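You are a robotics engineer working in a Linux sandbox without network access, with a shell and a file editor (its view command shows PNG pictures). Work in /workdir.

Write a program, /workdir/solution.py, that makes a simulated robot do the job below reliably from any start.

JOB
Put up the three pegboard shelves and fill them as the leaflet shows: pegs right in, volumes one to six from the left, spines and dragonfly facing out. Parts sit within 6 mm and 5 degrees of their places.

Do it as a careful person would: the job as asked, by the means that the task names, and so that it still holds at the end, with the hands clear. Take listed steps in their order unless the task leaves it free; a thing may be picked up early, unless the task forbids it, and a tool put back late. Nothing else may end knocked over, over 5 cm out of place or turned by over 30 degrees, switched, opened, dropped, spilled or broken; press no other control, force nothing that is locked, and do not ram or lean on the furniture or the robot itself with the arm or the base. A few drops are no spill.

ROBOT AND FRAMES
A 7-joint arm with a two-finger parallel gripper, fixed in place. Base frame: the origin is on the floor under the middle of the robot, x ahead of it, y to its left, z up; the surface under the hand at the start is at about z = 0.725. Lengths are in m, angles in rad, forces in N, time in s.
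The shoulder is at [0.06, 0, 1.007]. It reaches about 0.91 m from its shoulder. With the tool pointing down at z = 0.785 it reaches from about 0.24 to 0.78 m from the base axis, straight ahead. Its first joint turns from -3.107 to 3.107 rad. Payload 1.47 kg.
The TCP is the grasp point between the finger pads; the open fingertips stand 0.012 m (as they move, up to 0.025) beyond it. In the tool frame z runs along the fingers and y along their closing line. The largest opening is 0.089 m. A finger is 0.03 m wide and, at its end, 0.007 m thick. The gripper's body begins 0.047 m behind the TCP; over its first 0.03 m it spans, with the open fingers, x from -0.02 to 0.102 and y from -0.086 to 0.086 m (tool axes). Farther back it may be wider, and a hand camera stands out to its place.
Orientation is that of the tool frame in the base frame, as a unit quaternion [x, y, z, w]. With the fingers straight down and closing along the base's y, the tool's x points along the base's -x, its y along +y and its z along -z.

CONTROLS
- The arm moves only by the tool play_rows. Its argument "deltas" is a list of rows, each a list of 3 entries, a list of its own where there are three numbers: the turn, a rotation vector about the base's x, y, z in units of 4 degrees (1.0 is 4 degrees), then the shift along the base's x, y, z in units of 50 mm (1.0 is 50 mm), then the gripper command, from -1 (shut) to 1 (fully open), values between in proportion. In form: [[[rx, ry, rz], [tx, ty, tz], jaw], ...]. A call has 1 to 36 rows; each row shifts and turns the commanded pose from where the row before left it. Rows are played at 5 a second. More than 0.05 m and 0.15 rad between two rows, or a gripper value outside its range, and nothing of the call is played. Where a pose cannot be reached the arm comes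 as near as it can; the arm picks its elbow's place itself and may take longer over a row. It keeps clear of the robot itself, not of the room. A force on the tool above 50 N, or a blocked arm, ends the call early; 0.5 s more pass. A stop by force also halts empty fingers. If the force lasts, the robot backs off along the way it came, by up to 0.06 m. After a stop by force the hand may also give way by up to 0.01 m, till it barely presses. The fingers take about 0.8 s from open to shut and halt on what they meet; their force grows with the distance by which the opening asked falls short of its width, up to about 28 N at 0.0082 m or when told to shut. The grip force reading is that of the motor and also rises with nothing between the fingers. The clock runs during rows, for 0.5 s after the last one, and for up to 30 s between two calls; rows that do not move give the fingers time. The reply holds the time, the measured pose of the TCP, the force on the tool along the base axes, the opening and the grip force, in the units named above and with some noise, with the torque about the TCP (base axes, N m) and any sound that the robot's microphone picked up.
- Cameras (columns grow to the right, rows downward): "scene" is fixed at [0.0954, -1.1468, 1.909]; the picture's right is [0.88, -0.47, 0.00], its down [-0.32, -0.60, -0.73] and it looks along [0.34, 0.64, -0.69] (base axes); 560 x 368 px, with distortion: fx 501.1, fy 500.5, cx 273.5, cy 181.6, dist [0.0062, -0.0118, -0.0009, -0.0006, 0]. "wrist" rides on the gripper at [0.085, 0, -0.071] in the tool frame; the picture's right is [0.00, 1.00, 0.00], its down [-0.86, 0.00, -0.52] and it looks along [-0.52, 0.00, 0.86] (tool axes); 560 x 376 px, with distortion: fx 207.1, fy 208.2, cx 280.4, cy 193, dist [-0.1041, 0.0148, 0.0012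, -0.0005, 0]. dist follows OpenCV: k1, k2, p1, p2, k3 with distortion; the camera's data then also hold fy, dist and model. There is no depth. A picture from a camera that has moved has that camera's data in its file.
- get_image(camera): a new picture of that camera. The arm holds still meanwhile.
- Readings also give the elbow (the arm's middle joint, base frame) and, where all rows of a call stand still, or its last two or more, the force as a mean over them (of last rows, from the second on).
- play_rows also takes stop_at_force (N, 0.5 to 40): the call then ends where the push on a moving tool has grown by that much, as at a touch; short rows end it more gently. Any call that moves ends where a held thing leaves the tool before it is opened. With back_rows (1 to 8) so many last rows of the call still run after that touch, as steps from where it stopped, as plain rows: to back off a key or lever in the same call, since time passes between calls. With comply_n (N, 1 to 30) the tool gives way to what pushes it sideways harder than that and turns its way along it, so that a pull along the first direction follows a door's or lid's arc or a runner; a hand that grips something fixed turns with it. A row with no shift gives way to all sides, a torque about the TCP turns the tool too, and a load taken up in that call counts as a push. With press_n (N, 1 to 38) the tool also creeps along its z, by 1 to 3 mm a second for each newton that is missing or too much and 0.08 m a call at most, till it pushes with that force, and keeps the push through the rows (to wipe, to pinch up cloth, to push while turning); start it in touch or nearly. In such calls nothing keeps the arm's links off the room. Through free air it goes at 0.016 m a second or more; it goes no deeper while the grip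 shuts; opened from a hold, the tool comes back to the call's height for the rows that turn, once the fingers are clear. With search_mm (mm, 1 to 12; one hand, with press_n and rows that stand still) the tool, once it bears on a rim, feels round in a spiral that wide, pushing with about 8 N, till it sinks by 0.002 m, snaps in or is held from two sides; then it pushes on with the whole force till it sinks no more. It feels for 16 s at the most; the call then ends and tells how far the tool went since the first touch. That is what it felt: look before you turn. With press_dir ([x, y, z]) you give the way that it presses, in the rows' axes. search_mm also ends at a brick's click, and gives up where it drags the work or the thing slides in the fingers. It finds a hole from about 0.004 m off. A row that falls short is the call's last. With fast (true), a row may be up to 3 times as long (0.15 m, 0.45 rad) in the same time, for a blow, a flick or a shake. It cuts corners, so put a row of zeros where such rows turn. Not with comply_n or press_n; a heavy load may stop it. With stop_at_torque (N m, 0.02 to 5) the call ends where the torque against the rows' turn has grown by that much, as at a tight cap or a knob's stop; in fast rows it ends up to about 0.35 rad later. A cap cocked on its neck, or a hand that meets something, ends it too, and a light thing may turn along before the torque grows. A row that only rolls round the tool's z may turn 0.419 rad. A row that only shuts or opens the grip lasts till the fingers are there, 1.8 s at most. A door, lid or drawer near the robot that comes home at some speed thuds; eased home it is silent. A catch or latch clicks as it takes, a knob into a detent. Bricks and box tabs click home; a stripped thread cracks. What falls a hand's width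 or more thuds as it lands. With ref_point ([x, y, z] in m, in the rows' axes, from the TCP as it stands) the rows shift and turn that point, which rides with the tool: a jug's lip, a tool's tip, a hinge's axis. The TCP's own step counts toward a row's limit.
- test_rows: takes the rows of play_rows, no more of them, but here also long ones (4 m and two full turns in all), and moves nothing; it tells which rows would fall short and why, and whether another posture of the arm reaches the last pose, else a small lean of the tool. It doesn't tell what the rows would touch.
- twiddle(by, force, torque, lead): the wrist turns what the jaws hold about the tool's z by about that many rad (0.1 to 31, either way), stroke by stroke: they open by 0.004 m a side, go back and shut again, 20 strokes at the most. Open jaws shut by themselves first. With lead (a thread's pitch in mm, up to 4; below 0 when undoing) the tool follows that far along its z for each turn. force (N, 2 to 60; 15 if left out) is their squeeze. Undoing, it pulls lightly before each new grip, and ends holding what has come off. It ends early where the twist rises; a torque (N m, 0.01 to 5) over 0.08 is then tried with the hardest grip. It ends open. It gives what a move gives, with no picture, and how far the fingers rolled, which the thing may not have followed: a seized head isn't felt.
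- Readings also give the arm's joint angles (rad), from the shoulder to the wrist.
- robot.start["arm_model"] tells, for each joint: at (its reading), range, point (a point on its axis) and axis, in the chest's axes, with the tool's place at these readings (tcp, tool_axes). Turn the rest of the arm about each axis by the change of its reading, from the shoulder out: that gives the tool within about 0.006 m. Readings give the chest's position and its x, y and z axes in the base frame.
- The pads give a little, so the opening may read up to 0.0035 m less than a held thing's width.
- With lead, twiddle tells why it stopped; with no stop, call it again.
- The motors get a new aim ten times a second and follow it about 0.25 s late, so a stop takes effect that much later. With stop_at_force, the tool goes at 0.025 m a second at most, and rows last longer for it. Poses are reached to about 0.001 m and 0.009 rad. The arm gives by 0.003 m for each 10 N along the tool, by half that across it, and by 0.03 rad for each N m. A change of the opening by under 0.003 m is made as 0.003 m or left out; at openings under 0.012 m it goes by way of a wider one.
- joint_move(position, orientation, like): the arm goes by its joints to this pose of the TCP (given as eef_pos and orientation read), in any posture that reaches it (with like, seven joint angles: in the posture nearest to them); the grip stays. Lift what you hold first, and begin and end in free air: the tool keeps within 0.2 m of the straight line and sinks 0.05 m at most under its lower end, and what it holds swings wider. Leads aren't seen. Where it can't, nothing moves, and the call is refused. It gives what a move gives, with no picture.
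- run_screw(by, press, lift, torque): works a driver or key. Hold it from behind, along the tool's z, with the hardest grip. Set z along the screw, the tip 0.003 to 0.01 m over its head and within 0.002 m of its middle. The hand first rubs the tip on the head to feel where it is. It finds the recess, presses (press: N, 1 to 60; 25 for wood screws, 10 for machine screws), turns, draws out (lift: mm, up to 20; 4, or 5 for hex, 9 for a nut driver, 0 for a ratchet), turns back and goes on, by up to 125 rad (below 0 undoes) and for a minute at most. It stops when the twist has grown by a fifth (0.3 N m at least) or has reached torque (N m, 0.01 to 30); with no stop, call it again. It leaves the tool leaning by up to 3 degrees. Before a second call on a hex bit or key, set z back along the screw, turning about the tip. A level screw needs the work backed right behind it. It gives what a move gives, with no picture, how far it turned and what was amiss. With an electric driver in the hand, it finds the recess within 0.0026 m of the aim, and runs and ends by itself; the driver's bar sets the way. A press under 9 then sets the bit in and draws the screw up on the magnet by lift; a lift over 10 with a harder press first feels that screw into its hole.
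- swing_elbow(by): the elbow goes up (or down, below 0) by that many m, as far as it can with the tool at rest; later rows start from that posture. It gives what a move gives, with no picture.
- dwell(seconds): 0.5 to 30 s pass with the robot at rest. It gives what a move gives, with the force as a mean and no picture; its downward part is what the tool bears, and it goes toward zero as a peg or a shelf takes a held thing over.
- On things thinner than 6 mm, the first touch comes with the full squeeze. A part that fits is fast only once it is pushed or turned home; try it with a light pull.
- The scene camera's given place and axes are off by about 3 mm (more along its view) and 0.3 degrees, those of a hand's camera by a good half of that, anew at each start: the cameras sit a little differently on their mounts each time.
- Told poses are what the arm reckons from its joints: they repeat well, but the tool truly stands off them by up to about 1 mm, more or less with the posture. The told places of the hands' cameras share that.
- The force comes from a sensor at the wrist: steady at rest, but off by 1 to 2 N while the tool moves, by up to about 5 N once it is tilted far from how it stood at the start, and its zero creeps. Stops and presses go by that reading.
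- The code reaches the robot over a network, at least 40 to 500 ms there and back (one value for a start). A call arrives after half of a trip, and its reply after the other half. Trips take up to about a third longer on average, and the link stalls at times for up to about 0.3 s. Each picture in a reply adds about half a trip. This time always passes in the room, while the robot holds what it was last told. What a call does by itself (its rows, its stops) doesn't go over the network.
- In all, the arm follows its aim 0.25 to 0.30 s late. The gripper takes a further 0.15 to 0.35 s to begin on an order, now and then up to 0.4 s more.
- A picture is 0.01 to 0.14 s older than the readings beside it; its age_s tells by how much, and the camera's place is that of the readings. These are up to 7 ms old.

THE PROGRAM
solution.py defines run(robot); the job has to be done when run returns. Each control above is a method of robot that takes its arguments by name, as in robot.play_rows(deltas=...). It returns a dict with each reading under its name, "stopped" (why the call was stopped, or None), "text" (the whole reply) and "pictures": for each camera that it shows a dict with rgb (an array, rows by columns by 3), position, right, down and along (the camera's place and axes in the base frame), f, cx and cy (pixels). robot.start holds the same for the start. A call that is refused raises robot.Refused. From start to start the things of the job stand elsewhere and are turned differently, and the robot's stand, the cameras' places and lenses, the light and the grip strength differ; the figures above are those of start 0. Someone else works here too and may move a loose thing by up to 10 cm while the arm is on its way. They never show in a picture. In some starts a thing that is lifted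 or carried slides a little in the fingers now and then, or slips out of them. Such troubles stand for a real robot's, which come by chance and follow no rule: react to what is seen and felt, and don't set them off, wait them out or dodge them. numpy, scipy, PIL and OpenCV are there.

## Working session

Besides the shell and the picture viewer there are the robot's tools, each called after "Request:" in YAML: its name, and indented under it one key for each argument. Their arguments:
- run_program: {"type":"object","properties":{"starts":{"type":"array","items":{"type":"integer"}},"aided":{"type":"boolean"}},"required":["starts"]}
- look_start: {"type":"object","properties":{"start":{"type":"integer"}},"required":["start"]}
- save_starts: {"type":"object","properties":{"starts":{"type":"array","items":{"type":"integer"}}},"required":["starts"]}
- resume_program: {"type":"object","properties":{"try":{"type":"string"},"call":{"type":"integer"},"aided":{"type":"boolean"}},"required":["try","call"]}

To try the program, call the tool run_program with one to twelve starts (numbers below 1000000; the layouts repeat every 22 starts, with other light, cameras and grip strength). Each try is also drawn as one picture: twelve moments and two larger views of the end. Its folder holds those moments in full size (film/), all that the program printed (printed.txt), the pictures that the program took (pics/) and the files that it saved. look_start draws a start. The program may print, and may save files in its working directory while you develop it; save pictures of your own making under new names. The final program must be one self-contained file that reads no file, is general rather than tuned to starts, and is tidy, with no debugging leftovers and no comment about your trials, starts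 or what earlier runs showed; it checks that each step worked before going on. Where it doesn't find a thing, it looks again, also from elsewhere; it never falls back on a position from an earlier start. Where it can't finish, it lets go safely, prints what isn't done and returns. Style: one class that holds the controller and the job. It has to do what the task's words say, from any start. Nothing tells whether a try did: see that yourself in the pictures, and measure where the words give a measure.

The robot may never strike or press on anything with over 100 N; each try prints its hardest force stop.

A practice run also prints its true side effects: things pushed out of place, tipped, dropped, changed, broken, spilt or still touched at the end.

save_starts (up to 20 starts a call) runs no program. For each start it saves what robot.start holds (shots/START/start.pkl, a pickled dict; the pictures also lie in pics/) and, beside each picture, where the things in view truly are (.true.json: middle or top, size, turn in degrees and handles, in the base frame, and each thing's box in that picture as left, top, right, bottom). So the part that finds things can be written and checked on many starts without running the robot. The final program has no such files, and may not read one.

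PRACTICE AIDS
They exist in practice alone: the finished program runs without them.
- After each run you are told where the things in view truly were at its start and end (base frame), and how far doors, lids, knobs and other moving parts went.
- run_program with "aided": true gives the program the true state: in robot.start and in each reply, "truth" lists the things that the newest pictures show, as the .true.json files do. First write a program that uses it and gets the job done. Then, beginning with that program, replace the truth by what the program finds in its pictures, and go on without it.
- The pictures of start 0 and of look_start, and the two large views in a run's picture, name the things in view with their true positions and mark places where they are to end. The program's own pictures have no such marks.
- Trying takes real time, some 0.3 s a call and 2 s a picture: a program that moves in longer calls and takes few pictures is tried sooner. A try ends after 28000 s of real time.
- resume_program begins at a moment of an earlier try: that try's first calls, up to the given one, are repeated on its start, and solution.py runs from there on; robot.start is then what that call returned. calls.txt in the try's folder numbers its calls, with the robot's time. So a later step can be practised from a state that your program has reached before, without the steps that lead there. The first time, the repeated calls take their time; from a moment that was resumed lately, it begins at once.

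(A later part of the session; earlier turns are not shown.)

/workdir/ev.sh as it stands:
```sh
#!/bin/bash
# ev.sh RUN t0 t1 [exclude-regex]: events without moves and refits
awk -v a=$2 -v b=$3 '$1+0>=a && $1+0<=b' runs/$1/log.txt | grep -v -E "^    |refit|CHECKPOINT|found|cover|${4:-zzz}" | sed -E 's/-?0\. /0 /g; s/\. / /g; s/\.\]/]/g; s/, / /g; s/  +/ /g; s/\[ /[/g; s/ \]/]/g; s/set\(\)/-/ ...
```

Request:
run_program:
  starts: [0,105,106,107,108,109,110,111,112,113,114,115]
  aided: true

```text
start 0: the program ran to its end; ended at 3801 s after 1769 calls; force stops 1, the hardest at 50 N; side effects: volume on the floor; picture: runs/030_start0/film.png
truly, at the start (base frame, m): oak peg middle [0.55, 0.108, 0.746], turned -90.0 degrees; oak peg middle [0.55, 0.062, 0.746], turned -90.0 degrees; short walnut board middle [0.54, -0.225, 0.783], turned 0.0 degrees; oak peg middle [0.55, 0.012, 0.746], turned -90.0 degrees; oak peg middle [0.55, -0.038, 0.746], turned -90.0 degrees; long walnut board middle [0.66, -0.33, 0.783], turned -90.0 degrees; oak peg middle [0.55, -0.088, 0.746], turned -90.0 degrees; oak peg middle [0.55, -0.142, 0.746], turned -90.0 degrees; short walnut board middle [0.54, -0.295, 0.783], turned 0.0 degrees; blue pocket volume middle [0.635, 0.259, 0.79], turned -91.0 degrees; green pocket volume middle [0.75, 0.36, 0.79], turned -71.0 degrees; red pocket volume middle [0.597, 0.164, 0.79], turned -87.0 degrees; cream pocket volume middle [0.568, 0.312, 0.79], turned -102.0 degrees; teal pocket volume middle [0.545, 0.208, 0.79], turned -88.0 degrees; brown pocket volume middle [0.625, 0.412, 0.79], turned -99.0 degrees; small black bookend middle [0.467, 0.432, 0.765], turned -43.0 degrees
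truly, at the end (base frame, m): oak peg middle [0.777, 0.28, 0.888], turned -89.0 degrees; oak peg middle [0.777, 0.2, 0.888], turned -90.0 degrees; short walnut board middle [0.762, 0.238, 0.9], turned 90.0 degrees; oak peg middle [0.777, 0.121, 0.808], turned -91.0 degrees; oak peg middle [0.777, -0.12, 0.808], turned -90.0 degrees; long walnut board middle [0.762, 0.001, 0.82], turned 90.0 degrees; oak peg middle [0.777, -0.2, 0.968], turned -90.0 degrees; oak peg middle [0.777, -0.28, 0.968], turned -89.0 degrees; short walnut board middle [0.762, -0.242, 0.98], turned 90.0 degrees; blue pocket volume middle [0.763, 0.058, 0.893], turned -90.0 degrees; green pocket volume middle [0.761, 0.034, 0.893], turned -90.0 degrees; cream pocket volume middle [0.762, -0.012, 0.893], turned -90.0 degrees; teal pocket volume middle [0.763, -0.035, 0.893], turned -90.0 degrees; brown pocket volume middle [0.625, 0.412, 0.79], turned -99.0 degrees; small black bookend middle [0.761, -0.092, 0.868], turned -88.0 degrees; small black bookend middle [0.764, 0.09, 0.868], turned 90.0 degrees
dropped volume 1
dropped volume 2
dropped volume 3
the volume 3 is not where it was left
there is no way to take the volume 3 to its place
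there is no way to take the volume 3 to its place
there is no way to take the volume 3 to its place
there is no way to take the volume 3 to its place
dropped volume 4
the volume 4 is not where it was left
there is no way to take the volume 6 to its place
there is no way to take the volume 6 to its place
there is no way to take the volume 6 to its place
there is no way to take the volume 6 to its place
there is no way to take the volume 6 to its place
the arm found no way there
Not done: volume 3, volume 6

start 105: the program ran to its end; ended at 2475 s after 1315 calls; force stops 0; side effects: none; picture: runs/030_start105/film.png
truly, at the start (base frame, m): oak peg middle [0.55, 0.008, 0.746], turned -90.0 degrees; oak peg middle [0.55, -0.038, 0.746], turned -90.0 degrees; short walnut board middle [0.54, -0.325, 0.783], turned 0.0 degrees; oak peg middle [0.55, -0.088, 0.746], turned -90.0 degrees; oak peg middle [0.55, -0.138, 0.746], turned -90.0 degrees; long walnut board middle [0.66, -0.43, 0.783], turned -90.0 degrees; oak peg middle [0.55, -0.188, 0.746], turned -90.0 degrees; oak peg middle [0.55, -0.242, 0.746], turned -90.0 degrees; short walnut board middle [0.54, -0.395, 0.783], turned 0.0 degrees; blue pocket volume middle [0.701, 0.16, 0.79], turned -96.0 degrees; green pocket volume middle [0.587, 0.345, 0.79], turned -112.0 degrees; red pocket volume middle [0.649, 0.069, 0.79], turned -89.0 degrees; cream pocket volume middle [0.661, 0.216, 0.79], turned -83.0 degrees; teal pocket volume middle [0.643, 0.114, 0.79], turned -87.0 degrees; brown pocket volume middle [0.702, 0.298, 0.79], turned -95.0 degrees; small black bookend middle [0.496, 0.184, 0.765], turned -169.0 degrees
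truly, at the end (base frame, m): oak peg middle [0.777, 0.181, 0.888], turned -90.0 degrees; oak peg middle [0.777, 0.101, 0.888], turned -90.0 degrees; short walnut board middle [0.762, 0.139, 0.9], turned 90.0 degrees; oak peg middle [0.777, 0.021, 0.808], turned -91.0 degrees; oak peg middle [0.777, -0.219, 0.808], turned -91.0 degrees; long walnut board middle [0.762, -0.1, 0.82], turned 90.0 degrees; oak peg middle [0.777, -0.3, 0.968], turned -90.0 degrees; oak peg middle [0.777, -0.38, 0.968], turned -89.0 degrees; short walnut board middle [0.762, -0.341, 0.98], turned 90.0 degrees; blue pocket volume middle [0.659, -0.31, 0.754], turned -90.0 degrees; green pocket volume middle [0.763, -0.064, 0.893], turned -90.0 degrees; red pocket volume middle [0.763, -0.087, 0.893], turned -90.0 degrees; cream pocket volume middle [0.762, -0.111, 0.893], turned -90.0 degrees; teal pocket volume middle [0.762, -0.134, 0.893], turned -90.0 degrees; brown pocket volume middle [0.762, -0.158, 0.893], turned -90.0 degrees; small black bookend middle [0.761, -0.192, 0.868], turned -90.0 degrees
the volume 1 slipped out of the fingers
the left bookend slipped out of the fingers
there is no way to take the left bookend to its place
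there is no way to take the left bookend to its place
there is no way to take the left bookend to its place
there is no way to take the left bookend to its place
the volume 1 slipped out of the fingers
there is no way to take the volume 1 to its place
there is no way to take the volume 1 to its place
there is no way to take the volume 1 to its place
there is no way to take the volume 1 to its place
Not done: left bookend, volume 1

start 106: the program ran to its end; ended at 2331 s after 1087 calls; force stops 0; side effects: none; picture: runs/030_start106/film.png
truly, at the start (base frame, m): oak peg middle [0.55, 0.058, 0.746], turned -90.0 degrees; oak peg middle [0.55, 0.012, 0.746], turned -90.0 degrees; short walnut board middle [0.54, -0.275, 0.783], turned 0.0 degrees; oak peg middle [0.55, -0.038, 0.746], turned -90.0 degrees; oak peg middle [0.55, -0.088, 0.746], turned -90.0 degrees; long walnut board middle [0.66, -0.38, 0.783], turned -90.0 degrees; oak peg middle [0.55, -0.138, 0.746], turned -90.0 degrees; oak peg middle [0.55, -0.192, 0.746], turned -90.0 degrees; short walnut board middle [0.54, -0.345, 0.783], turned 0.0 degrees; blue pocket volume middle [0.629, 0.218, 0.79], turned -92.0 degrees; green pocket volume middle [0.674, 0.379, 0.79], turned -99.0 degrees; red pocket volume middle [0.626, 0.103, 0.79], turned -94.0 degrees; cream pocket volume middle [0.558, 0.275, 0.79], turned -97.0 degrees; teal pocket volume middle [0.611, 0.15, 0.79], turned -91.0 degrees; brown pocket volume middle [0.698, 0.283, 0.79], turned -100.0 degrees; small black bookend middle [0.384, 0.207, 0.765], turned 83.0 degrees
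truly, at the end (base frame, m): oak peg middle [0.777, 0.231, 0.888], turned -90.0 degrees; oak peg middle [0.777, 0.151, 0.888], turned -91.0 degrees; short walnut board middle [0.762, 0.189, 0.9], turned 90.0 degrees; oak peg middle [0.777, 0.071, 0.808], turned -91.0 degrees; oak peg middle [0.777, -0.169, 0.808], turned -91.0 degrees; long walnut board middle [0.762, -0.05, 0.82], turned 90.0 degrees; oak peg middle [0.777, -0.25, 0.968], turned -90.0 degrees; oak peg middle [0.777, -0.33, 0.968], turned -89.0 degrees; short walnut board middle [0.762, -0.291, 0.98], turned 90.0 degrees; blue pocket volume middle [0.762, 0.009, 0.893], turned -90.0 degrees; green pocket volume middle [0.761, -0.014, 0.893], turned -90.0 degrees; red pocket volume middle [0.761, -0.037, 0.893], turned -90.0 degrees; cream pocket volume middle [0.761, -0.06, 0.893], turned -90.0 degrees; teal pocket volume middle [0.762, -0.084, 0.893], turned -90.0 degrees; brown pocket volume middle [0.762, -0.108, 0.893], turned -90.0 degrees; small black bookend middle [0.762, 0.041, 0.868], turned 90.0 degrees
the left board slipped out of the fingers
the volume 3 did not come to rest as it should
the volume 5 cannot be put there as it is held
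All parts are in their places.

start 107: the program ran to its end; ended at 1900 s after 998 calls; force stops 0; side effects: none; picture: runs/030_start107/film.png
truly, at the start (base frame, m): oak peg middle [0.55, 0.108, 0.746], turned -90.0 degrees; oak peg middle [0.55, 0.062, 0.746], turned -90.0 degrees; short walnut board middle [0.54, -0.225, 0.783], turned 0.0 degrees; oak peg middle [0.55, 0.012, 0.746], turned -90.0 degrees; oak peg middle [0.55, -0.038, 0.746], turned -90.0 degrees; long walnut board middle [0.66, -0.33, 0.783], turned -90.0 degrees; oak peg middle [0.55, -0.088, 0.746], turned -90.0 degrees; oak peg middle [0.55, -0.142, 0.746], turned -90.0 degrees; short walnut board middle [0.54, -0.295, 0.783], turned 0.0 degrees; blue pocket volume middle [0.653, 0.267, 0.79], turned -86.0 degrees; green pocket volume middle [0.608, 0.432, 0.79], turned -62.0 degrees; red pocket volume middle [0.745, 0.165, 0.79], turned -106.0 degrees; cream pocket volume middle [0.547, 0.303, 0.79], turned -57.0 degrees; teal pocket volume middle [0.63, 0.213, 0.79], turned -99.0 degrees; brown pocket volume middle [0.72, 0.382, 0.79], turned -100.0 degrees; small black bookend middle [0.747, 0.255, 0.765], turned 16.0 degrees
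truly, at the end (base frame, m): oak peg middle [0.777, 0.281, 0.888], turned -90.0 degrees; oak peg middle [0.777, 0.201, 0.888], turned -90.0 degrees; short walnut board middle [0.762, 0.239, 0.9], turned 90.0 degrees; oak peg middle [0.777, 0.121, 0.808], turned -91.0 degrees; oak peg middle [0.777, -0.119, 0.808], turned -90.0 degrees; long walnut board middle [0.762, 0.0, 0.82], turned 90.0 degrees; oak peg middle [0.777, -0.2, 0.968], turned -90.0 degrees; oak peg middle [0.777, -0.281, 0.968], turned -89.0 degrees; short walnut board middle [0.762, -0.241, 0.98], turned 90.0 degrees; blue pocket volume middle [0.762, 0.058, 0.893], turned -90.0 degrees; green pocket volume middle [0.76, 0.035, 0.893], turned -90.0 degrees; red pocket volume middle [0.761, 0.012, 0.893], turned -90.0 degrees; cream pocket volume middle [0.761, -0.012, 0.893], turned -90.0 degrees; teal pocket volume middle [0.761, -0.035, 0.893], turned -90.0 degrees; brown pocket volume middle [0.761, -0.057, 0.893], turned -90.0 degrees; small black bookend middle [0.762, 0.089, 0.868], turned 90.0 degrees
All parts are in their places.

start 108: the program ran to its end; ended at 3864 s after 1614 calls; force stops 0; side effects: none; picture: runs/030_start108/film.png
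truly, at the start (base frame, m): oak peg middle [0.55, 0.008, 0.746], turned -90.0 degrees; oak peg middle [0.55, -0.038, 0.746], turned -90.0 degrees; short walnut board middle [0.54, -0.325, 0.783], turned 0.0 degrees; oak peg middle [0.55, -0.088, 0.746], turned -90.0 degrees; oak peg middle [0.55, -0.138, 0.746], turned -90.0 degrees; long walnut board middle [0.66, -0.43, 0.783], turned -90.0 degrees; oak peg middle [0.55, -0.188, 0.746], turned -90.0 degrees; oak peg middle [0.55, -0.242, 0.746], turned -90.0 degrees; short walnut board middle [0.54, -0.395, 0.783], turned 0.0 degrees; blue pocket volume middle [0.6, 0.173, 0.79], turned -93.0 degrees; green pocket volume middle [0.591, 0.352, 0.79], turned -77.0 degrees; red pocket volume middle [0.74, 0.082, 0.79], turned -110.0 degrees; cream pocket volume middle [0.603, 0.224, 0.79], turned -97.0 degrees; teal pocket volume middle [0.621, 0.089, 0.79], turned -87.0 degrees; brown pocket volume middle [0.695, 0.28, 0.79], turned -94.0 degrees; small black bookend middle [0.525, 0.28, 0.765], turned -79.0 degrees
truly, at the end (base frame, m): oak peg middle [0.777, 0.181, 0.888], turned -90.0 degrees; oak peg middle [0.777, 0.101, 0.888], turned -90.0 degrees; short walnut board middle [0.762, 0.14, 0.9], turned 90.0 degrees; oak peg middle [0.776, 0.021, 0.808], turned -91.0 degrees; oak peg middle [0.777, -0.22, 0.808], turned -90.0 degrees; long walnut board middle [0.762, -0.099, 0.82], turned 90.0 degrees; oak peg middle [0.777, -0.3, 0.968], turned -90.0 degrees; oak peg middle [0.777, -0.38, 0.968], turned -89.0 degrees; short walnut board middle [0.762, -0.341, 0.98], turned 90.0 degrees; blue pocket volume middle [0.763, -0.042, 0.893], turned -91.0 degrees; green pocket volume middle [0.588, 0.376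, 0.79], turned -85.0 degrees; red pocket volume middle [0.759, -0.088, 0.893], turned -90.0 degrees; cream pocket volume middle [0.601, 0.296, 0.736], turned 89.0 degrees; teal pocket volume middle [0.764, -0.136, 0.893], turned -91.0 degrees; brown pocket volume middle [0.731, 0.328, 0.736], turned 12.0 degrees; small black bookend middle [0.762, -0.19, 0.868], turned -89.0 degrees
the plant slipped out of the fingers
the volume 5 slipped out of the fingers
the volume 5 is not where it was left
the volume 1 is not where it was left
the volume 1 is not where it was left
the volume 1 is not where it was left
the volume 1 is not where it was left
there is no way to take the volume 2 to its place
there is no way to take the volume 2 to its place
there is no way to take the volume 2 to its place
there is no way to take the volume 2 to its place
there is no way to take the volume 2 to its place
there is no way to take the volume 4 to its place
there is no way to take the volume 4 to its place
there is no way to take the volume 4 to its place
there is no way to take the volume 4 to its place
there is no way to take the volume 4 to its place
there is no way to take the volume 6 to its place
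there is no way to take the volume 6 to its place
there is no way to take the volume 6 to its place
there is no way to take the volume 6 to its place
there is no way to take the volume 6 to its place
Not done: volume 2, volume 4, volume 6

start 109: the program ran to its end; ended at 2073 s after 1043 calls; force stops 0; side effects: none; picture: runs/030_start109/film.png
truly, at the start (base frame, m): oak peg middle [0.55, 0.108, 0.746], turned -90.0 degrees; oak peg middle [0.55, 0.062, 0.746], turned -90.0 degrees; short walnut board middle [0.54, -0.225, 0.783], turned 0.0 degrees; oak peg middle [0.55, 0.012, 0.746], turned -90.0 degrees; oak peg middle [0.55, -0.038, 0.746], turned -90.0 degrees; long walnut board middle [0.66, -0.33, 0.783], turned -90.0 degrees; oak peg middle [0.55, -0.088, 0.746], turned -90.0 degrees; oak peg middle [0.55, -0.142, 0.746], turned -90.0 degrees; short walnut board middle [0.54, -0.295, 0.783], turned 0.0 degrees; blue pocket volume middle [0.612, 0.255, 0.79], turned -83.0 degrees; green pocket volume middle [0.74, 0.417, 0.79], turned -58.0 degrees; red pocket volume middle [0.638, 0.166, 0.79], turned -97.0 degrees; cream pocket volume middle [0.666, 0.317, 0.79], turned -89.0 degrees; teal pocket volume middle [0.624, 0.212, 0.79], turned -90.0 degrees; brown pocket volume middle [0.588, 0.403, 0.79], turned -117.0 degrees; small black bookend middle [0.732, 0.237, 0.765], turned 43.0 degrees
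truly, at the end (base frame, m): oak peg middle [0.777, 0.281, 0.888], turned -90.0 degrees; oak peg middle [0.774, 0.201, 0.888], turned -91.0 degrees; short walnut board middle [0.762, 0.241, 0.9], turned 90.0 degrees; oak peg middle [0.777, 0.122, 0.808], turned -91.0 degrees; oak peg middle [0.777, -0.118, 0.808], turned -92.0 degrees; long walnut board middle [0.762, 0.003, 0.82], turned 90.0 degrees; oak peg middle [0.777, -0.2, 0.968], turned -90.0 degrees; oak peg middle [0.777, -0.28, 0.968], turned -90.0 degrees; short walnut board middle [0.762, -0.239, 0.98], turned 90.0 degrees; blue pocket volume middle [0.764, 0.059, 0.893], turned -90.0 degrees; green pocket volume middle [0.761, 0.036, 0.893], turned -90.0 degrees; red pocket volume middle [0.761, 0.012, 0.893], turned -90.0 degrees; cream pocket volume middle [0.761, -0.011, 0.893], turned -90.0 degrees; teal pocket volume middle [0.761, -0.034, 0.893], turned -90.0 degrees; brown pocket volume middle [0.761, -0.057, 0.893], turned -90.0 degrees; small black bookend middle [0.762, 0.091, 0.868], turned 91.0 degrees
All parts are in their places.

start 110: the program ran to its end; ended at 2215 s after 1114 calls; force stops 0; side effects: none; picture: runs/030_start110/film.png
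truly, at the start (base frame, m): oak peg middle [0.55, 0.108, 0.746], turned -90.0 degrees; oak peg middle [0.55, 0.062, 0.746], turned -90.0 degrees; short walnut board middle [0.54, -0.225, 0.783], turned 0.0 degrees; oak peg middle [0.55, 0.012, 0.746], turned -90.0 degrees; oak peg middle [0.55, -0.038, 0.746], turned -90.0 degrees; long walnut board middle [0.66, -0.33, 0.783], turned -90.0 degrees; oak peg middle [0.55, -0.088, 0.746], turned -90.0 degrees; oak peg middle [0.55, -0.142, 0.746], turned -90.0 degrees; short walnut board middle [0.54, -0.295, 0.783], turned 0.0 degrees; blue pocket volume middle [0.635, 0.259, 0.79], turned -91.0 degrees; green pocket volume middle [0.75, 0.36, 0.79], turned -71.0 degrees; red pocket volume middle [0.597, 0.164, 0.79], turned -87.0 degrees; cream pocket volume middle [0.568, 0.312, 0.79], turned -102.0 degrees; teal pocket volume middle [0.545, 0.208, 0.79], turned -88.0 degrees; brown pocket volume middle [0.625, 0.412, 0.79], turned -99.0 degrees; small black bookend middle [0.467, 0.432, 0.765], turned -43.0 degrees
truly, at the end (base frame, m): oak peg middle [0.777, 0.281, 0.888], turned -90.0 degrees; oak peg middle [0.777, 0.2, 0.888], turned -90.0 degrees; short walnut board middle [0.762, 0.239, 0.9], turned 90.0 degrees; oak peg middle [0.775, 0.121, 0.808], turned -90.0 degrees; oak peg middle [0.777, -0.12, 0.808], turned -90.0 degrees; long walnut board middle [0.762, -0.001, 0.82], turned 90.0 degrees; oak peg middle [0.777, -0.201, 0.968], turned -89.0 degrees; oak peg middle [0.777, -0.279, 0.968], turned -90.0 degrees; short walnut board middle [0.762, -0.241, 0.98], turned 90.0 degrees; blue pocket volume middle [0.762, 0.057, 0.893], turned -90.0 degrees; green pocket volume middle [0.761,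 0.035, 0.893], turned -90.0 degrees; red pocket volume middle [0.762, 0.012, 0.893], turned -90.0 degrees; cream pocket volume middle [0.761, -0.01, 0.893], turned -90.0 degrees; teal pocket volume middle [0.759, -0.034, 0.893], turned -90.0 degrees; brown pocket volume middle [0.76, -0.058, 0.893], turned -90.0 degrees; small black bookend middle [0.758, -0.092, 0.868], turned -90.0 degrees
All parts are in their places.

start 111: the program ran to its end; ended at 2190 s after 962 calls; force stops 0; side effects: none; picture: runs/030_start111/film.png
truly, at the start (base frame, m): oak peg middle [0.55, 0.108, 0.746], turned -90.0 degrees; oak peg middle [0.55, 0.062, 0.746], turned -90.0 degrees; short walnut board middle [0.54, -0.225, 0.783], turned 0.0 degrees; oak peg middle [0.55, 0.012, 0.746], turned -90.0 degrees; oak peg middle [0.55, -0.038, 0.746], turned -90.0 degrees; long walnut board middle [0.66, -0.33, 0.783], turned -90.0 degrees; oak peg middle [0.55, -0.088, 0.746], turned -90.0 degrees; oak peg middle [0.55, -0.142, 0.746], turned -90.0 degrees; short walnut board middle [0.54, -0.295, 0.783], turned 0.0 degrees; blue pocket volume middle [0.74, 0.334, 0.79], turned -98.0 degrees; green pocket volume middle [0.543, 0.435, 0.79], turned -130.0 degrees; red pocket volume middle [0.695, 0.04, 0.79], turned -61.0 degrees; cream pocket volume middle [0.736, 0.232, 0.79], turned -117.0 degrees; teal pocket volume middle [0.628, 0.265, 0.79], turned -98.0 degrees; brown pocket volume middle [0.547, 0.349, 0.79], turned -87.0 degrees; small black bookend middle [0.352, 0.373, 0.765], turned -82.0 degrees
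truly, at the end (base frame, m): oak peg middle [0.777, 0.281, 0.888], turned -90.0 degrees; oak peg middle [0.777, 0.201, 0.888], turned -91.0 degrees; short walnut board middle [0.762, 0.241, 0.9], turned 90.0 degrees; oak peg middle [0.777, 0.121, 0.808], turned -91.0 degrees; oak peg middle [0.777, -0.119, 0.808], turned -90.0 degrees; long walnut board middle [0.762, 0.0, 0.82], turned 90.0 degrees; oak peg middle [0.777, -0.199, 0.968], turned -90.0 degrees; oak peg middle [0.777, -0.279, 0.968], turned -90.0 degrees; short walnut board middle [0.762, -0.24, 0.98], turned 90.0 degrees; blue pocket volume middle [0.76, 0.058, 0.893], turned -89.0 degrees; green pocket volume middle [0.76, 0.035, 0.893], turned -90.0 degrees; red pocket volume middle [0.761, 0.012, 0.893], turned -89.0 degrees; cream pocket volume middle [0.761, -0.011, 0.893], turned -90.0 degrees; teal pocket volume middle [0.76, -0.034, 0.893], turned -90.0 degrees; brown pocket volume middle [0.76, -0.058, 0.893], turned -89.0 degrees; small black bookend middle [0.761, -0.092, 0.868], turned -90.0 degrees
the arm found no way there
the arm found no way there
All parts are in their places.

start 112: the program ran to its end; ended at 2113 s after 1123 calls; force stops 0; side effects: none; picture: runs/030_start112/film.png
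truly, at the start (base frame, m): oak peg middle [0.55, 0.158, 0.746], turned -90.0 degrees; oak peg middle [0.55, 0.112, 0.746], turned -90.0 degrees; short walnut board middle [0.54, -0.175, 0.783], turned 0.0 degrees; oak peg middle [0.55, 0.062, 0.746], turned -90.0 degrees; oak peg middle [0.55, 0.012, 0.746], turned -90.0 degrees; long walnut board middle [0.66, -0.28, 0.783], turned -90.0 degrees; oak peg middle [0.55, -0.038, 0.746], turned -90.0 degrees; oak peg middle [0.55, -0.092, 0.746], turned -90.0 degrees; short walnut board middle [0.54, -0.245, 0.783], turned 0.0 degrees; blue pocket volume middle [0.694, 0.32, 0.79], turned -86.0 degrees; green pocket volume middle [0.65, 0.499, 0.79], turned -111.0 degrees; red pocket volume middle [0.616, 0.207, 0.79], turned -99.0 degrees; cream pocket volume middle [0.578, 0.335, 0.79], turned -90.0 degrees; teal pocket volume middle [0.616, 0.263, 0.79], turned -103.0 degrees; brown pocket volume middle [0.718, 0.396, 0.79], turned -111.0 degrees; small black bookend middle [0.495, 0.269, 0.765], turned 100.0 degrees
truly, at the end (base frame, m): oak peg middle [0.775, 0.331, 0.888], turned -91.0 degrees; oak peg middle [0.777, 0.251, 0.888], turned -91.0 degrees; short walnut board middle [0.762, 0.29, 0.9], turned 90.0 degrees; oak peg middle [0.775, 0.172, 0.808], turned -92.0 degrees; oak peg middle [0.777, -0.068, 0.808], turned -92.0 degrees; long walnut board middle [0.762, 0.051, 0.82], turned 90.0 degrees; oak peg middle [0.777, -0.15, 0.968], turned -90.0 degrees; oak peg middle [0.777, -0.229, 0.968], turned -90.0 degrees; short walnut board middle [0.762, -0.19, 0.98], turned 90.0 degrees; blue pocket volume middle [0.763, 0.109, 0.893], turned -92.0 degrees; green pocket volume middle [0.761,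 0.087, 0.893], turned -92.0 degrees; red pocket volume middle [0.76, 0.065, 0.893], turned -93.0 degrees; cream pocket volume middle [0.761, 0.042, 0.893], turned -94.0 degrees; teal pocket volume middle [0.762, 0.018, 0.893], turned -93.0 degrees; brown pocket volume middle [0.762, -0.008, 0.893], turned -90.0 degrees; small black bookend middle [0.762, 0.142, 0.868], turned 89.0 degrees
All parts are in their places.

start 113: the program ran to its end; ended at 6389 s after 2627 calls; force stops 0; side effects: none; picture: runs/030_start113/film.png
truly, at the start (base frame, m): oak peg middle [0.55, 0.008, 0.746], turned -90.0 degrees; oak peg middle [0.55, -0.038, 0.746], turned -90.0 degrees; short walnut board middle [0.54, -0.325, 0.783], turned 0.0 degrees; oak peg middle [0.55, -0.088, 0.746], turned -90.0 degrees; oak peg middle [0.55, -0.138, 0.746], turned -90.0 degrees; long walnut board middle [0.66, -0.43, 0.783], turned -90.0 degrees; oak peg middle [0.55, -0.188, 0.746], turned -90.0 degrees; oak peg middle [0.55, -0.242, 0.746], turned -90.0 degrees; short walnut board middle [0.54, -0.395, 0.783], turned 0.0 degrees; blue pocket volume middle [0.614, 0.153, 0.79], turned -93.0 degrees; green pocket volume middle [0.642, 0.322, 0.79], turned -94.0 degrees; red pocket volume middle [0.739, 0.106, 0.79], turned -53.0 degrees; cream pocket volume middle [0.552, 0.206, 0.79], turned -75.0 degrees; teal pocket volume middle [0.585, 0.061, 0.79], turned -72.0 degrees; brown pocket volume middle [0.611, 0.273, 0.79], turned -85.0 degrees; small black bookend middle [0.432, 0.233, 0.765], turned -110.0 degrees
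truly, at the end (base frame, m): oak peg middle [0.777, 0.181, 0.888], turned -90.0 degrees; oak peg middle [0.777, 0.101, 0.888], turned -91.0 degrees; short walnut board middle [0.762, 0.14, 0.9], turned 90.0 degrees; oak peg middle [0.777, 0.021, 0.808], turned -91.0 degrees; oak peg middle [0.777, -0.219, 0.808], turned -91.0 degrees; long walnut board middle [0.762, -0.099, 0.82], turned 90.0 degrees; oak peg middle [0.777, -0.299, 0.968], turned -91.0 degrees; oak peg middle [0.777, -0.38, 0.968], turned -90.0 degrees; short walnut board middle [0.762, -0.34, 0.98], turned 90.0 degrees; blue pocket volume middle [0.764, -0.041, 0.893], turned -90.0 degrees; green pocket volume middle [0.761, -0.064, 0.893], turned -90.0 degrees; red pocket volume middle [0.652, -0.047, 0.747], turned -23.0 degrees; cream pocket volume middle [0.287, -0.629, 0.79], turned -160.0 degrees; teal pocket volume middle [0.764, -0.133, 0.893], turned -90.0 degrees; brown pocket volume middle [0.456, -0.249, 0.747], turned 0.0 degrees; small black bookend middle [0.762, -0.191, 0.868], turned -90.0 degrees
the left bookend slipped out of the fingers
the left bookend is not where it was left
the left bookend is not where it was left
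the left bookend is not where it was left
the left bookend is not where it was left
the left bookend is not where it was left
the left bookend is not where it was left
the left bookend is not where it was left
the left bookend is not where it was left
the left bookend is not where it was left
the left bookend is not where it was left
the left bookend is not where it was left
the left bookend is not where it was left
the left bookend is not where it was left
the left bookend is not where it was left
the left bookend is not where it was left
the volume 6 slipped out of the fingers
the volume 2 slipped out of the fingers
the volume 4 is not where it was left
the volume 3 slipped out of the fingers
the volume 3 is not where it was left
the volume 3 is not where it was left
the volume 3 is not where it was left
the volume 3 is not where it was left
the volume 3 is not where it was left
the volume 3 is not where it was left
the volume 3 is not where it was left
the volume 3 is not where it was left
the volume 3 is not where it was left
the volume 3 is not where it was left
the volume 3 is not where it was left
the volume 3 is not where it was left
the volume 3 is not where it was left
the volume 3 is not where it was left
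there is no way to take the volume 4 to its place
there is no way to take the volume 4 to its place
there is no way to take the volume 4 to its place
there is no way to take the volume 4 to its place
there is no way to take the volume 4 to its place
there is no way to take the volume 6 to its place
there is no way to take the volume 6 to its place
there is no way to take the volume 6 to its place
there is no way to take the volume 6 to its place
there is no way to take the volume 6 to its place
Not done: left bookend, volume 3, volume 4, volume 6

start 114: the program ran to its end; ended at 1875 s after 1031 calls; force stops 0; side effects: none; picture: runs/030_start114/film.png
truly, at the start (base frame, m): oak peg middle [0.55, 0.158, 0.746], turned -90.0 degrees; oak peg middle [0.55, 0.112, 0.746], turned -90.0 degrees; short walnut board middle [0.54, -0.175, 0.783], turned 0.0 degrees; oak peg middle [0.55, 0.062, 0.746], turned -90.0 degrees; oak peg middle [0.55, 0.012, 0.746], turned -90.0 degrees; long walnut board middle [0.66, -0.28, 0.783], turned -90.0 degrees; oak peg middle [0.55, -0.038, 0.746], turned -90.0 degrees; oak peg middle [0.55, -0.092, 0.746], turned -90.0 degrees; short walnut board middle [0.54, -0.245, 0.783], turned 0.0 degrees; blue pocket volume middle [0.636, 0.318, 0.79], turned -88.0 degrees; green pocket volume middle [0.511, 0.408, 0.79], turned -104.0 degrees; red pocket volume middle [0.664, 0.211, 0.79], turned -91.0 degrees; cream pocket volume middle [0.63, 0.372, 0.79], turned -92.0 degrees; teal pocket volume middle [0.587, 0.261, 0.79], turned -89.0 degrees; brown pocket volume middle [0.729, 0.452, 0.79], turned -85.0 degrees; small black bookend middle [0.491, 0.286, 0.765], turned -159.0 degrees
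truly, at the end (base frame, m): oak peg middle [0.773, 0.332, 0.888], turned -91.0 degrees; oak peg middle [0.777, 0.251, 0.888], turned -90.0 degrees; short walnut board middle [0.762, 0.291, 0.9], turned 90.0 degrees; oak peg middle [0.777, 0.171, 0.808], turned -91.0 degrees; oak peg middle [0.777, -0.069, 0.808], turned -91.0 degrees; long walnut board middle [0.762, 0.051, 0.82], turned 90.0 degrees; oak peg middle [0.777, -0.149, 0.968], turned -90.0 degrees; oak peg middle [0.777, -0.229, 0.968], turned -90.0 degrees; short walnut board middle [0.762, -0.19, 0.98], turned 90.0 degrees; blue pocket volume middle [0.763, 0.109, 0.893], turned -90.0 degrees; green pocket volume middle [0.76, 0.084, 0.893], turned -90.0 degrees; red pocket volume middle [0.76, 0.061, 0.893], turned -90.0 degrees; cream pocket volume middle [0.759, 0.039, 0.893], turned -90.0 degrees; teal pocket volume middle [0.759, 0.016, 0.893], turned -90.0 degrees; brown pocket volume middle [0.759, -0.007, 0.893], turned -90.0 degrees; small black bookend middle [0.76, -0.041, 0.868], turned -90.0 degrees
the arm found no way there
All parts are in their places.

start 115: the program ran to its end; ended at 1881 s after 1039 calls; force stops 0; side effects: none; picture: runs/030_start115/film.png
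truly, at the start (base frame, m): oak peg middle [0.55, 0.058, 0.746], turned -90.0 degrees; oak peg middle [0.55, 0.012, 0.746], turned -90.0 degrees; short walnut board middle [0.54, -0.275, 0.783], turned 0.0 degrees; oak peg middle [0.55, -0.038, 0.746], turned -90.0 degrees; oak peg middle [0.55, -0.088, 0.746], turned -90.0 degrees; long walnut board middle [0.66, -0.38, 0.783], turned -90.0 degrees; oak peg middle [0.55, -0.138, 0.746], turned -90.0 degrees; oak peg middle [0.55, -0.192, 0.746], turned -90.0 degrees; short walnut board middle [0.54, -0.345, 0.783], turned 0.0 degrees; blue pocket volume middle [0.717, 0.213, 0.79], turned -109.0 degrees; green pocket volume middle [0.516, 0.333, 0.79], turned -103.0 degrees; red pocket volume middle [0.691, 0.116, 0.79], turned -91.0 degrees; cream pocket volume middle [0.595, 0.252, 0.79], turned -108.0 degrees; teal pocket volume middle [0.527, 0.141, 0.79], turned -91.0 degrees; brown pocket volume middle [0.675, 0.349, 0.79], turned -126.0 degrees; small black bookend middle [0.505, 0.211, 0.765], turned 94.0 degrees
truly, at the end (base frame, m): oak peg middle [0.774, 0.232, 0.888], turned -91.0 degrees; oak peg middle [0.776, 0.152, 0.888], turned -92.0 degrees; short walnut board middle [0.762, 0.192, 0.9], turned 90.0 degrees; oak peg middle [0.777, 0.072, 0.808], turned -92.0 degrees; oak peg middle [0.777, -0.168, 0.808], turned -92.0 degrees; long walnut board middle [0.762, -0.047, 0.82], turned 90.0 degrees; oak peg middle [0.777, -0.25, 0.968], turned -90.0 degrees; oak peg middle [0.777, -0.33, 0.968], turned -90.0 degrees; short walnut board middle [0.762, -0.287, 0.98], turned 90.0 degrees; blue pocket volume middle [0.761, 0.009, 0.893], turned -90.0 degrees; green pocket volume middle [0.76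, -0.013, 0.893], turned -90.0 degrees; red pocket volume middle [0.76, -0.036, 0.893], turned -90.0 degrees; cream pocket volume middle [0.759, -0.061, 0.893], turned -90.0 degrees; teal pocket volume middle [0.76, -0.083, 0.893], turned -90.0 degrees; brown pocket volume middle [0.76, -0.107, 0.893], turned -90.0 degrees; small black bookend middle [0.76, -0.141, 0.868], turned -90.0 degrees
All parts are in their places.
```

```bash
cd /workdir
./ev.sh 030_start105 0 3000 'route|grip |learn|sighted|peck|peg|sideways|INSPECT|released|pushed' 175 | head -70
```

```text
67.1 plan left bookend ({'volume 3'} 19.9 [0.345 -0.631] 'aside' [0.0 0.0 26.0] 'straight' [0.0 0.0 1.0] 0.029 [-17.0 -1.0 -6.0] [0.47 0.68 -0.56])
67.1 plan volume 3 (- 5.3 [0.436 -0.571] 'aside' [0.0 0.0 0.0] 'straight' [0.0 0.0 1.0] 0.016 [-0.0 0.0 51.0] [0.0 0.0 -1.0])
141.1 plan left bookend (- 9.7 [0.345 -0.631] 'aside' [0.0 0.0 26.0] 'straight' [0.0 0.0 1.0] 0.029 [-17.0 -1.0 -6.0] [0.47 0.68 -0.56])
193.7 plan volume 1 (- 5.1 [0.316 -0.511] 'aside' [0.0 0.0 0.0] 'straight' [0.0 0.0 1.0] 0.016 [-0.0 0.0 51.0] [0.0 -0.0 -1.0])
219.6 AUDIT blue  [0.689 0.156 0.952] -96.0 11 nearest volume 1 [-4 1 -1] HELD
244.7 plan volume 4 (- 4.4 [0.616 0.209] 'aside' [0.0 0.0 0.0] 'straight' [0.0 0.0 1.0] 0.016 [-0.0 0.0 29.0] [0.0 0.0 -1.0])
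269.4 AUDIT cream  [0.656 0.214 0.955] -83.0 5 nearest volume 4 [-4 1 -0] HELD
288.0 plan volume 5 (- 4.7 [0.616 0.119] 'aside' [0.0 0.0 0.0] 'straight' [0.0 0.0 1.0] 0.016 [-0.0 0.0 29.0] [0.0 0.0 -1.0])
325.8 plan vase (- 4.2 [0.526 -0.511] 'aside' [0.0 0.0 0.0] 'straight' [0.0 0.0 1.0] 0.016 [-0.0 0.0 48.0] [0.0 0.0 -1.0])
644.0 free long board None
644.0 plan long board (- 7.1 [0.285 -0.691] 'aside' [0.0 0.0 0.0] 'straight' [-1.0 0.0 0.0] 0.016 [-29.0 -2.0 -0.0] [-0.0 -0.26 -0.97])
810.9 plan long board (- 3.5 [0.763 -0.101] '' [0.0 0.0 0.0] 'straight' [0.0 0.0 1.0] 0.016 [-23.0 0.0 0.0] [0.08 -0.25 -0.97])
853.2 SLID long board 1 0.27 0.35 [-12 5 0 0 0 3]  long [-0.4 1.2 0.2] yaw 0 tilt 3
882.1 plan left board ({'volume 5'} 15.8 [0.763 0.139] '' [0.0 0.0 0.0] 'straight' [0.0 0.0 1.0] 0.016 [-37.0 0.0 0.0] [0.5 -0.0 -0.87])
882.1 plan volume 5 (- 6.5 [0.376 -0.241] 'aside' [0.0 0.0 0.0] 'straight' [0.0 0.0 1.0] 0.016 [-0.0 0.0 29.0] [0.0 0.0 -1.0])
910.7 AUDIT teal  [0.614 0.12 0.953] -79.0 0 nearest volume 5 [-4 0 0] HELD
916.0 AUDIT teal  [0.373 -0.238 0.955] -127.0 1 nearest volume 5 [-3 2 0] HELD
932.4 plan left board (- 5.8 [0.763 0.139] '' [0.0 0.0 0.0] 'straight' [0.0 0.0 1.0] 0.016 [-37.0 0.0 0.0] [0.5 -0.0 -0.87])
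987.1 plan right board (- 3.0 [0.762 -0.341] '' [0.0 0.0 0.0] 'straight' [0.0 0.0 1.0] 0.016 [-23.0 0.0 0.0] [-0.0 -0.0 -1.0])
1011.3 AUDIT short walnut board [0.54 -0.395 0.934] 0.0 90 nearest right board [0 1 -7] HELD
1011.3 SLID right board 1 0.34 0.48 [0 0 -8 0 0 -0]  short [-0.5 1.3 -7.1] yaw 0 tilt 90
1013.0 AUDIT short walnut board [0.54 -0.396 0.975] 0.0 90 nearest right board [0 0 -7] HELD
1022.3 AUDIT short walnut board [0.639 -0.34 1.011] 90.0 2 nearest right board [7 0 1] HELD
1022.3 SLID right board 1 0.3 0.45 [8 -1 0 0 0 0]  short [6.6 -0.1 0.7] yaw 0 tilt 2
1024.2 AUDIT short walnut board [0.639 -0.34 1.05] 90.0 2 nearest right board [7 0 0] HELD
1024.2 SLID right board 1 0.23 0.44 [9 0 0 0 0 1]  short [7 0.2 0.2] yaw 0 tilt 2
1053.2 plan left bookend ({'volume 1'} 16.3 [0.763 -0.011] '' [0.0 0.0 14.0] 'straight' [0.0 0.0 1.0] 0.028 [-17.0 -1.0 -6.0] [0.56 -0.74 -0.37])
1053.2 plan volume 1 (- 5.4 [0.616 0.119] 'aside' [0.0 0.0 0.0] 'straight' [0.0 0.0 1.0] 0.016 [-0.0 0.0 29.0] [0.0 -0.0 -1.0])
1083.2 TROUBLE the volume 1 slipped out of the fingers
1083.2 SEEK volume 1 [0.626 -0.057 0.955]
1092.0 AUDIT blue  [0.615 -0.177 0.75] -180.0 88 nearest volume 5 [240 62 -40] 
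1128.2 FOUND volume 1 [0.617 -0.177 0.749] up [-0.24 0.97 0.05] 0.54 [0.9 1 0 0 0]  blue [-2.1 0.3 1.1] yaw 9 tilt 88
1128.2 plan left bookend (- 5.3 [0.763 -0.011] '' [0.0 0.0 14.0] 'straight' [0.0 0.0 1.0] 0.028 [-17.0 -1.0 -6.0] [0.56 -0.74 -0.37])
1161.3 TROUBLE the left bookend slipped out of the fingers
1162.6 SEEK left bookend [0.643 -0.011 0.929]
1214.3 FOUND left bookend [0.723 -0.129 0.749] up [1 0 0] 0.53 [1 1 0 0 1]  small [-227.2 312.9 16] yaw 12 tilt 0
1214.3 plan left bookend None
1214.3 loose left bookend None None
1214.3 TROUBLE there is no way to take the left bookend to its place
1242.8 plan left bookend None
1242.8 loose left bookend None None
1242.8 TROUBLE there is no way to take the left bookend to its place
1273.1 plan left bookend None
1273.1 loose left bookend None None
1273.1 TROUBLE there is no way to take the left bookend to its place
1300.4 plan left bookend None
1300.4 loose left bookend None None
1300.4 TROUBLE there is no way to take the left bookend to its place
1327.9 plan volume 1 (- 13.2 [0.375 -0.691] 'aside' [0.0 0.0 -40.0] 'straight' [0.0 0.0 1.0] 0.036 [-50.0 0.0 0.0] [0.57 -0.13 -0.81])
1354.4 AUDIT blue  [0.652 -0.182 0.768] 174.0 87 nearest volume 1 [11 -1 -3] HELD
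1357.9 AUDIT blue  [0.65 -0.181 0.929] 174.0 87 nearest volume 1 [9 -3 -6] HELD
1364.0 AUDIT blue  [0.387 -0.691 0.958] -106.0 0 nearest volume 1 [11 -1 2] HELD
1388.6 AUDIT blue  [0.387 -0.692 0.79] -107.0 0 nearest volume 1 [12 -1 0] 
1395.8 REMEASURE volume 1 [12 -3 0 0 0 3] up [0 0 1] 0.58  blue [-0.1 1.9 0] yaw 0 tilt 0
1395.8 plan volume 1 (- 1.1 [0.763 -0.043] '' [0.0 0.0 0.0] 'straight' [0.0 0.0 1.0] 0.016 [-40.0 0.0 34.0] [0.48 -0.15 -0.87])
1424.9 TROUBLE the volume 1 slipped out of the fingers
1424.9 SEEK volume 1 [0.63 -0.18 0.979]
1431.0 AUDIT blue  [0.659 -0.31 0.754] -90.0 78 nearest volume 5 [284 -71 -36] 
1467.8 FOUND volume 1 [0.66 -0.311 0.753] up [-0.11 0.97 0.21] 0.61 [0.9 1 0 0 0]  blue [-0.9 0.8 1.4] yaw -28 tilt 78
1467.8 plan volume 1 None
1467.8 loose volume 1 None None
1467.8 TROUBLE there is no way to take the volume 1 to its place
1494.0 plan volume 1 None
1494.0 loose volume 1 None None
1494.0 TROUBLE there is no way to take the volume 1 to its place
1517.9 plan volume 1 None
1517.9 loose volume 1 None None
1517.9 TROUBLE there is no way to take the volume 1 to its place
1540.1 plan volume 1 None
1540.1 loose volume 1 None None
```

```bash
cd /workdir && ./ev.sh 030_start108 0 3300 'route|grip |learn|sighted|peck|peg|sideways|INSPECT|released|pushed|HELD|SLID|no way to take|None$' 150 | sed -E "s/'straight' //; s/\[0.0 0.0 0.0\] //; s/\[0.0 0.0 1.0\] //" | head -75
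```

```text
79.9 plan volume 3 (- 3.1 [0.375 -0.511] 'aside' 0.016 [-0.0 0.0 29.0] [0.0 -0.0 -1.0])
151.9 plan frame (- 6.6 [0.315 -0.631] 'aside' [0.0 0.0 -12.0] 0.026 [0.0 -5.0 30.0] [0.5 -0.0 -0.87])
204.2 plan vase (- 5.3 [0.465 -0.511] 'aside' 0.016 [-0.0 0.0 48.0] [0.0 0.0 -1.0])
256.0 plan plant (- 5.0 [0.285 -0.541] 'aside' 0.016 [-0.0 0.0 5.0] [0.0 0.0 -1.0])
284.0 TROUBLE the plant slipped out of the fingers
285.2 SEEK plant [0.42 -0.007 0.822]
294.7 refused [-0.16 1.53 2.3 2.76 -0.76 2.74 -3.01] [0.221 0.101 0.971]
300.1 refused [2.98 -1.53 -0.84 2.77 -0.76 2.74 -3.01] [0.221 0.101 0.971]
338.3 FOUND plant [0.418 -0.005 0.768] up [-0.02 0 1] 0.46 [1 1 0 0 0] 
338.3 plan plant (- 5.1 [0.285 -0.541] 'aside' 0.016 [-0.0 0.0 5.0] [0.0 -0.01 -1.0])
410.7 REMEASURE plant [-1 1 0 0 0 -59] up [0 0 1] 0.43 
552.5 plan volume 5 (- 6.5 [0.465 -0.661] 'aside' 0.016 [-10.0 0.0 36.0] [0.26 0.01 -0.97])
582.1 TROUBLE the volume 5 slipped out of the fingers
582.1 SEEK volume 5 [0.624 0.087 0.955]
591.5 AUDIT blue  [0.599 0.23 0.758] -87.0 71 nearest volume 4 [-3 7 -32] 
591.5 AUDIT green  [0.588 0.376 0.79] -85.0 0 nearest volume 2 [-4 25 0] 
591.5 AUDIT cream  [0.601 0.296 0.736] -119.0 90 nearest volume 2 [9 -55 -54] 
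591.5 AUDIT teal  [0.615 0.156 0.756] -87.0 71 nearest volume 1 [15 -17 -34] 
591.5 AUDIT brown  [0.731 0.328 0.736] 12.0 90 nearest volume 6 [36 49 -54] 
625.7 FOUND volume 5 [0.615 0.156 0.755] up [0.01 -0.95 0.31] 0.52 [0.9 1 0 0 0]  teal [-0.4 0.1 1] yaw 1 tilt 71
625.7 SEEK volume 1 [0.6 0.173 0.79]
663.5 FOUND volume 1 [0.6 0.229 0.758] up [-0.03 -0.95 0.31] 0.5 [0.9 1 0 0 0]  blue [-0.9 0.8 0] yaw 7 tilt 71
663.5 SEEK volume 2 [0.592 0.351 0.79]
704.9 FOUND volume 2 [0.588 0.376 0.79] up [0 0 1] 0.6 [1 1 0 0 1]  green [-0.4 0.1 0] yaw 0 tilt 0
704.9 SEEK volume 4 [0.602 0.223 0.79]
744.0 FOUND volume 4 [0.601 0.295 0.736] up [0 -1 0] 0.67 [0.9 1 0 0 1]  cream [0 0.7 0] yaw -32 tilt 90
744.0 SEEK volume 6 [0.695 0.279 0.79]
778.5 FOUND volume 6 [0.601 0.295 0.736] up [0 1 -0] 0.6 [0.9 0.91 0 0 1]  cream [-0.4 1.3 0] yaw -32 tilt 90
915.0 plan long board (- 7.8 [0.345 0.089] 'aside' [-1.0 0.0 0.0] 0.016 [-29.0 -2.0 -0.0] [-0.0 -0.26 -0.97])
1110.7 plan long board (- 10.9 [0.762 -0.101] '' 0.016 [-23.0 0.0 0.0] [0.0 -0.0 -1.0])
1141.8 refused [0.24 -1.06 -0.14 2.51 1.76 1.26 0.16] [0.272 0.2 1.394]
1187.6 plan left board (- 2.0 [0.762 0.139] '' 0.016 [-23.0 0.0 0.0] [-0.0 -0.0 -1.0])
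1187.6 refused [0 -0.07 -0.36 1.93 -0.77 0.36 0.56] [0.642 -0.233 1.19]
1254.0 plan right board (- 2.6 [0.762 -0.341] '' 0.016 [-23.0 0.0 0.0] [-0.0 -0.0 -1.0])
1321.5 plan left bookend (- 3.6 [0.405 -0.361] 'aside' 0.016 [0.0 -4.0 5.0] [-0.0 -0.0 -1.0])
1375.4 plan left bookend (- 6.4 [0.762 -0.011] '' [0.0 0.0 14.0] 0.028 [-17.0 -1.0 -6.0] [0.77 -0.51 -0.37])
1434.8 plan left bookend (- 3.6 [0.762 -0.011] '' 0.006 [-17.0 -1.0 -6.0] [0.94 -0.05 -0.34])
1481.6 plan volume 1 ({'volume 6' 'right bookend' 'volume 4'} 49.9 [0.375 -0.361] 'aside' [0.0 0.0 40.0] 'slanted' [-1.0 0.0 0.0] 0.042 [-43.0 0.0 25.
1481.6 plan right bookend (- 4.8 [0.405 -0.361] 'aside' 0.016 [-0.0 -1.0 3.0] [-0.0 -0.0 -1.0])
1537.5 loose volume 1 shove ({'volume 6' 'volume 5' 'volume 4'} np.float64(2.2))
1537.5 loose volume 5 drag (- np.float64(1.1))
1600.5 AUDIT teal  [0.52 0.103 0.748] -167.0 90 nearest volume 5 [109 36 -7] 
1600.5 REMEASURE volume 5 [7 9 1 -33 48 -161] up [0.08 -0.93 -0.36] 0.02  teal [102.1 27 -7.5] yaw -22 tilt 90
1600.5 TROUBLE the volume 5 is not where it was left
1602.6 SEEK volume 5 [0.411 0.067 0.755]
1647.5 FOUND volume 5 [0.52 0.102 0.747] up [0.28 -0.96 0.01] 0.54 [0.9 1 0 0 0]  teal [-0.3 0.9 0.7] yaw 0 tilt 90
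1647.5 loose volume 1 shove ({'volume 6' 'volume 5' 'volume 4'} np.float64(2.0))
1647.5 loose volume 5 shove (- np.float64(1.5))
1698.0 REMEASURE volume 5 [-5 0 -1 0 0 -0] up [0 -1 -0] 0.53  teal [-0.1 1.5 0] yaw -5 tilt 90
1698.0 loose volume 5 drag (- np.float64(0.8))
1738.6 AUDIT teal  [0.317 -0.121 0.736] 63.0 90 nearest volume 5 [1 16 -0] 
1745.9 REMEASURE volume 5 [1 14 0 0 0 5] up [0 -1 0] 0.5  teal [-0.1 1.8 0] yaw 1 tilt 90
1745.9 loose volume 5 drag (- np.float64(0.9))
1786.0 AUDIT teal  [0.255 -0.2 0.736] 172.0 90 nearest volume 5 [9 17 -0] 
1796.1 REMEASURE volume 5 [10 17 0 0 0 -7] up [0 -1 0] 0.55  teal [-0.5 0.1 0] yaw 4 tilt 90
1796.1 loose volume 5 drag (- np.float64(0.9))
1835.5 REMEASURE volume 5 [2 5 0 0 0 -2] up [0 -1 0] 0.56  teal [-0.3 0.6 0] yaw 3 tilt 90
1835.5 plan volume 5 (- 6.2 [0.375 -0.211] 'aside' [40.0 0.0 0.0] 0.042 [0.0 0.0 63.0] [0.76 -0.08 -0.64])
1911.4 REMEASURE volume 5 [0 -3 0 0 0 -0] up [0 0 1] 0.49  teal [-0.8 0.6 0] yaw 0 tilt 0
1911.4 loose volume 1 drag ({'volume 5'} np.float64(0.4))
1911.4 plan volume 5 (- 5.7 [0.585 -0.541] 'aside' 0.016 [-10.0 0.0 36.0] [0.21 -0.15 -0.97])
2008.5 REMEASURE volume 5 [-4 3 0 0 0 -0] up [0 0 1] 0.59  teal [-0.5 0.7 0] yaw 0 tilt 0
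2008.5 loose volume 1 drag (- np.float64(0.5))
2048.8 AUDIT blue  [0.531 0.198 0.748] -164.0 90 nearest volume 1 [74 50 -10] 
2054.2 REMEASURE volume 1 [-21 12 -2 68 -144 -49] up [0.19 0.93 0.3] 0.01  blue [94.9 38.1 -7.9] yaw -19 tilt 90
2054.2 TROUBLE the volume 1 is not where it was left
2056.8 SEEK volume 1 [0.457 0.148 0.758]
2093.3 FOUND volume 1 [0.532 0.198 0.745] up [0.31 -0.95 0.02] 0.47 [0.9 1 0.01 0.01 0]  blue [-0.9 -0.2 2.8] yaw 0 tilt 90
2093.3 loose volume 1 shove ({'volume 6' 'volume 4'} np.float64(1.2))
2093.3 loose volume 1 drag (- np.float64(0.4))
2147.1 AUDIT blue  [0.526 0.191 0.747] -163.0 90 nearest volume 6 [-75 -104 11] 
2147.1 REMEASURE volume 1 [7 7 14 74 127 62] up [0.41 0.81 0.42] 0.01  blue [128.2 189.8 -12.4] yaw 36 tilt 90
2147.1 TROUBLE the volume 1 is not where it was left
2149.4 SEEK volume 1 [0.39 -0.006 0.745]
2197.3 FOUND volume 1 [0.526 0.192 0.746] up [0.25 -0.97 0] 0.46 [0.9 1 0 0 0]  blue [-0.1 -0.5 1.3] yaw 0 tilt 90
```

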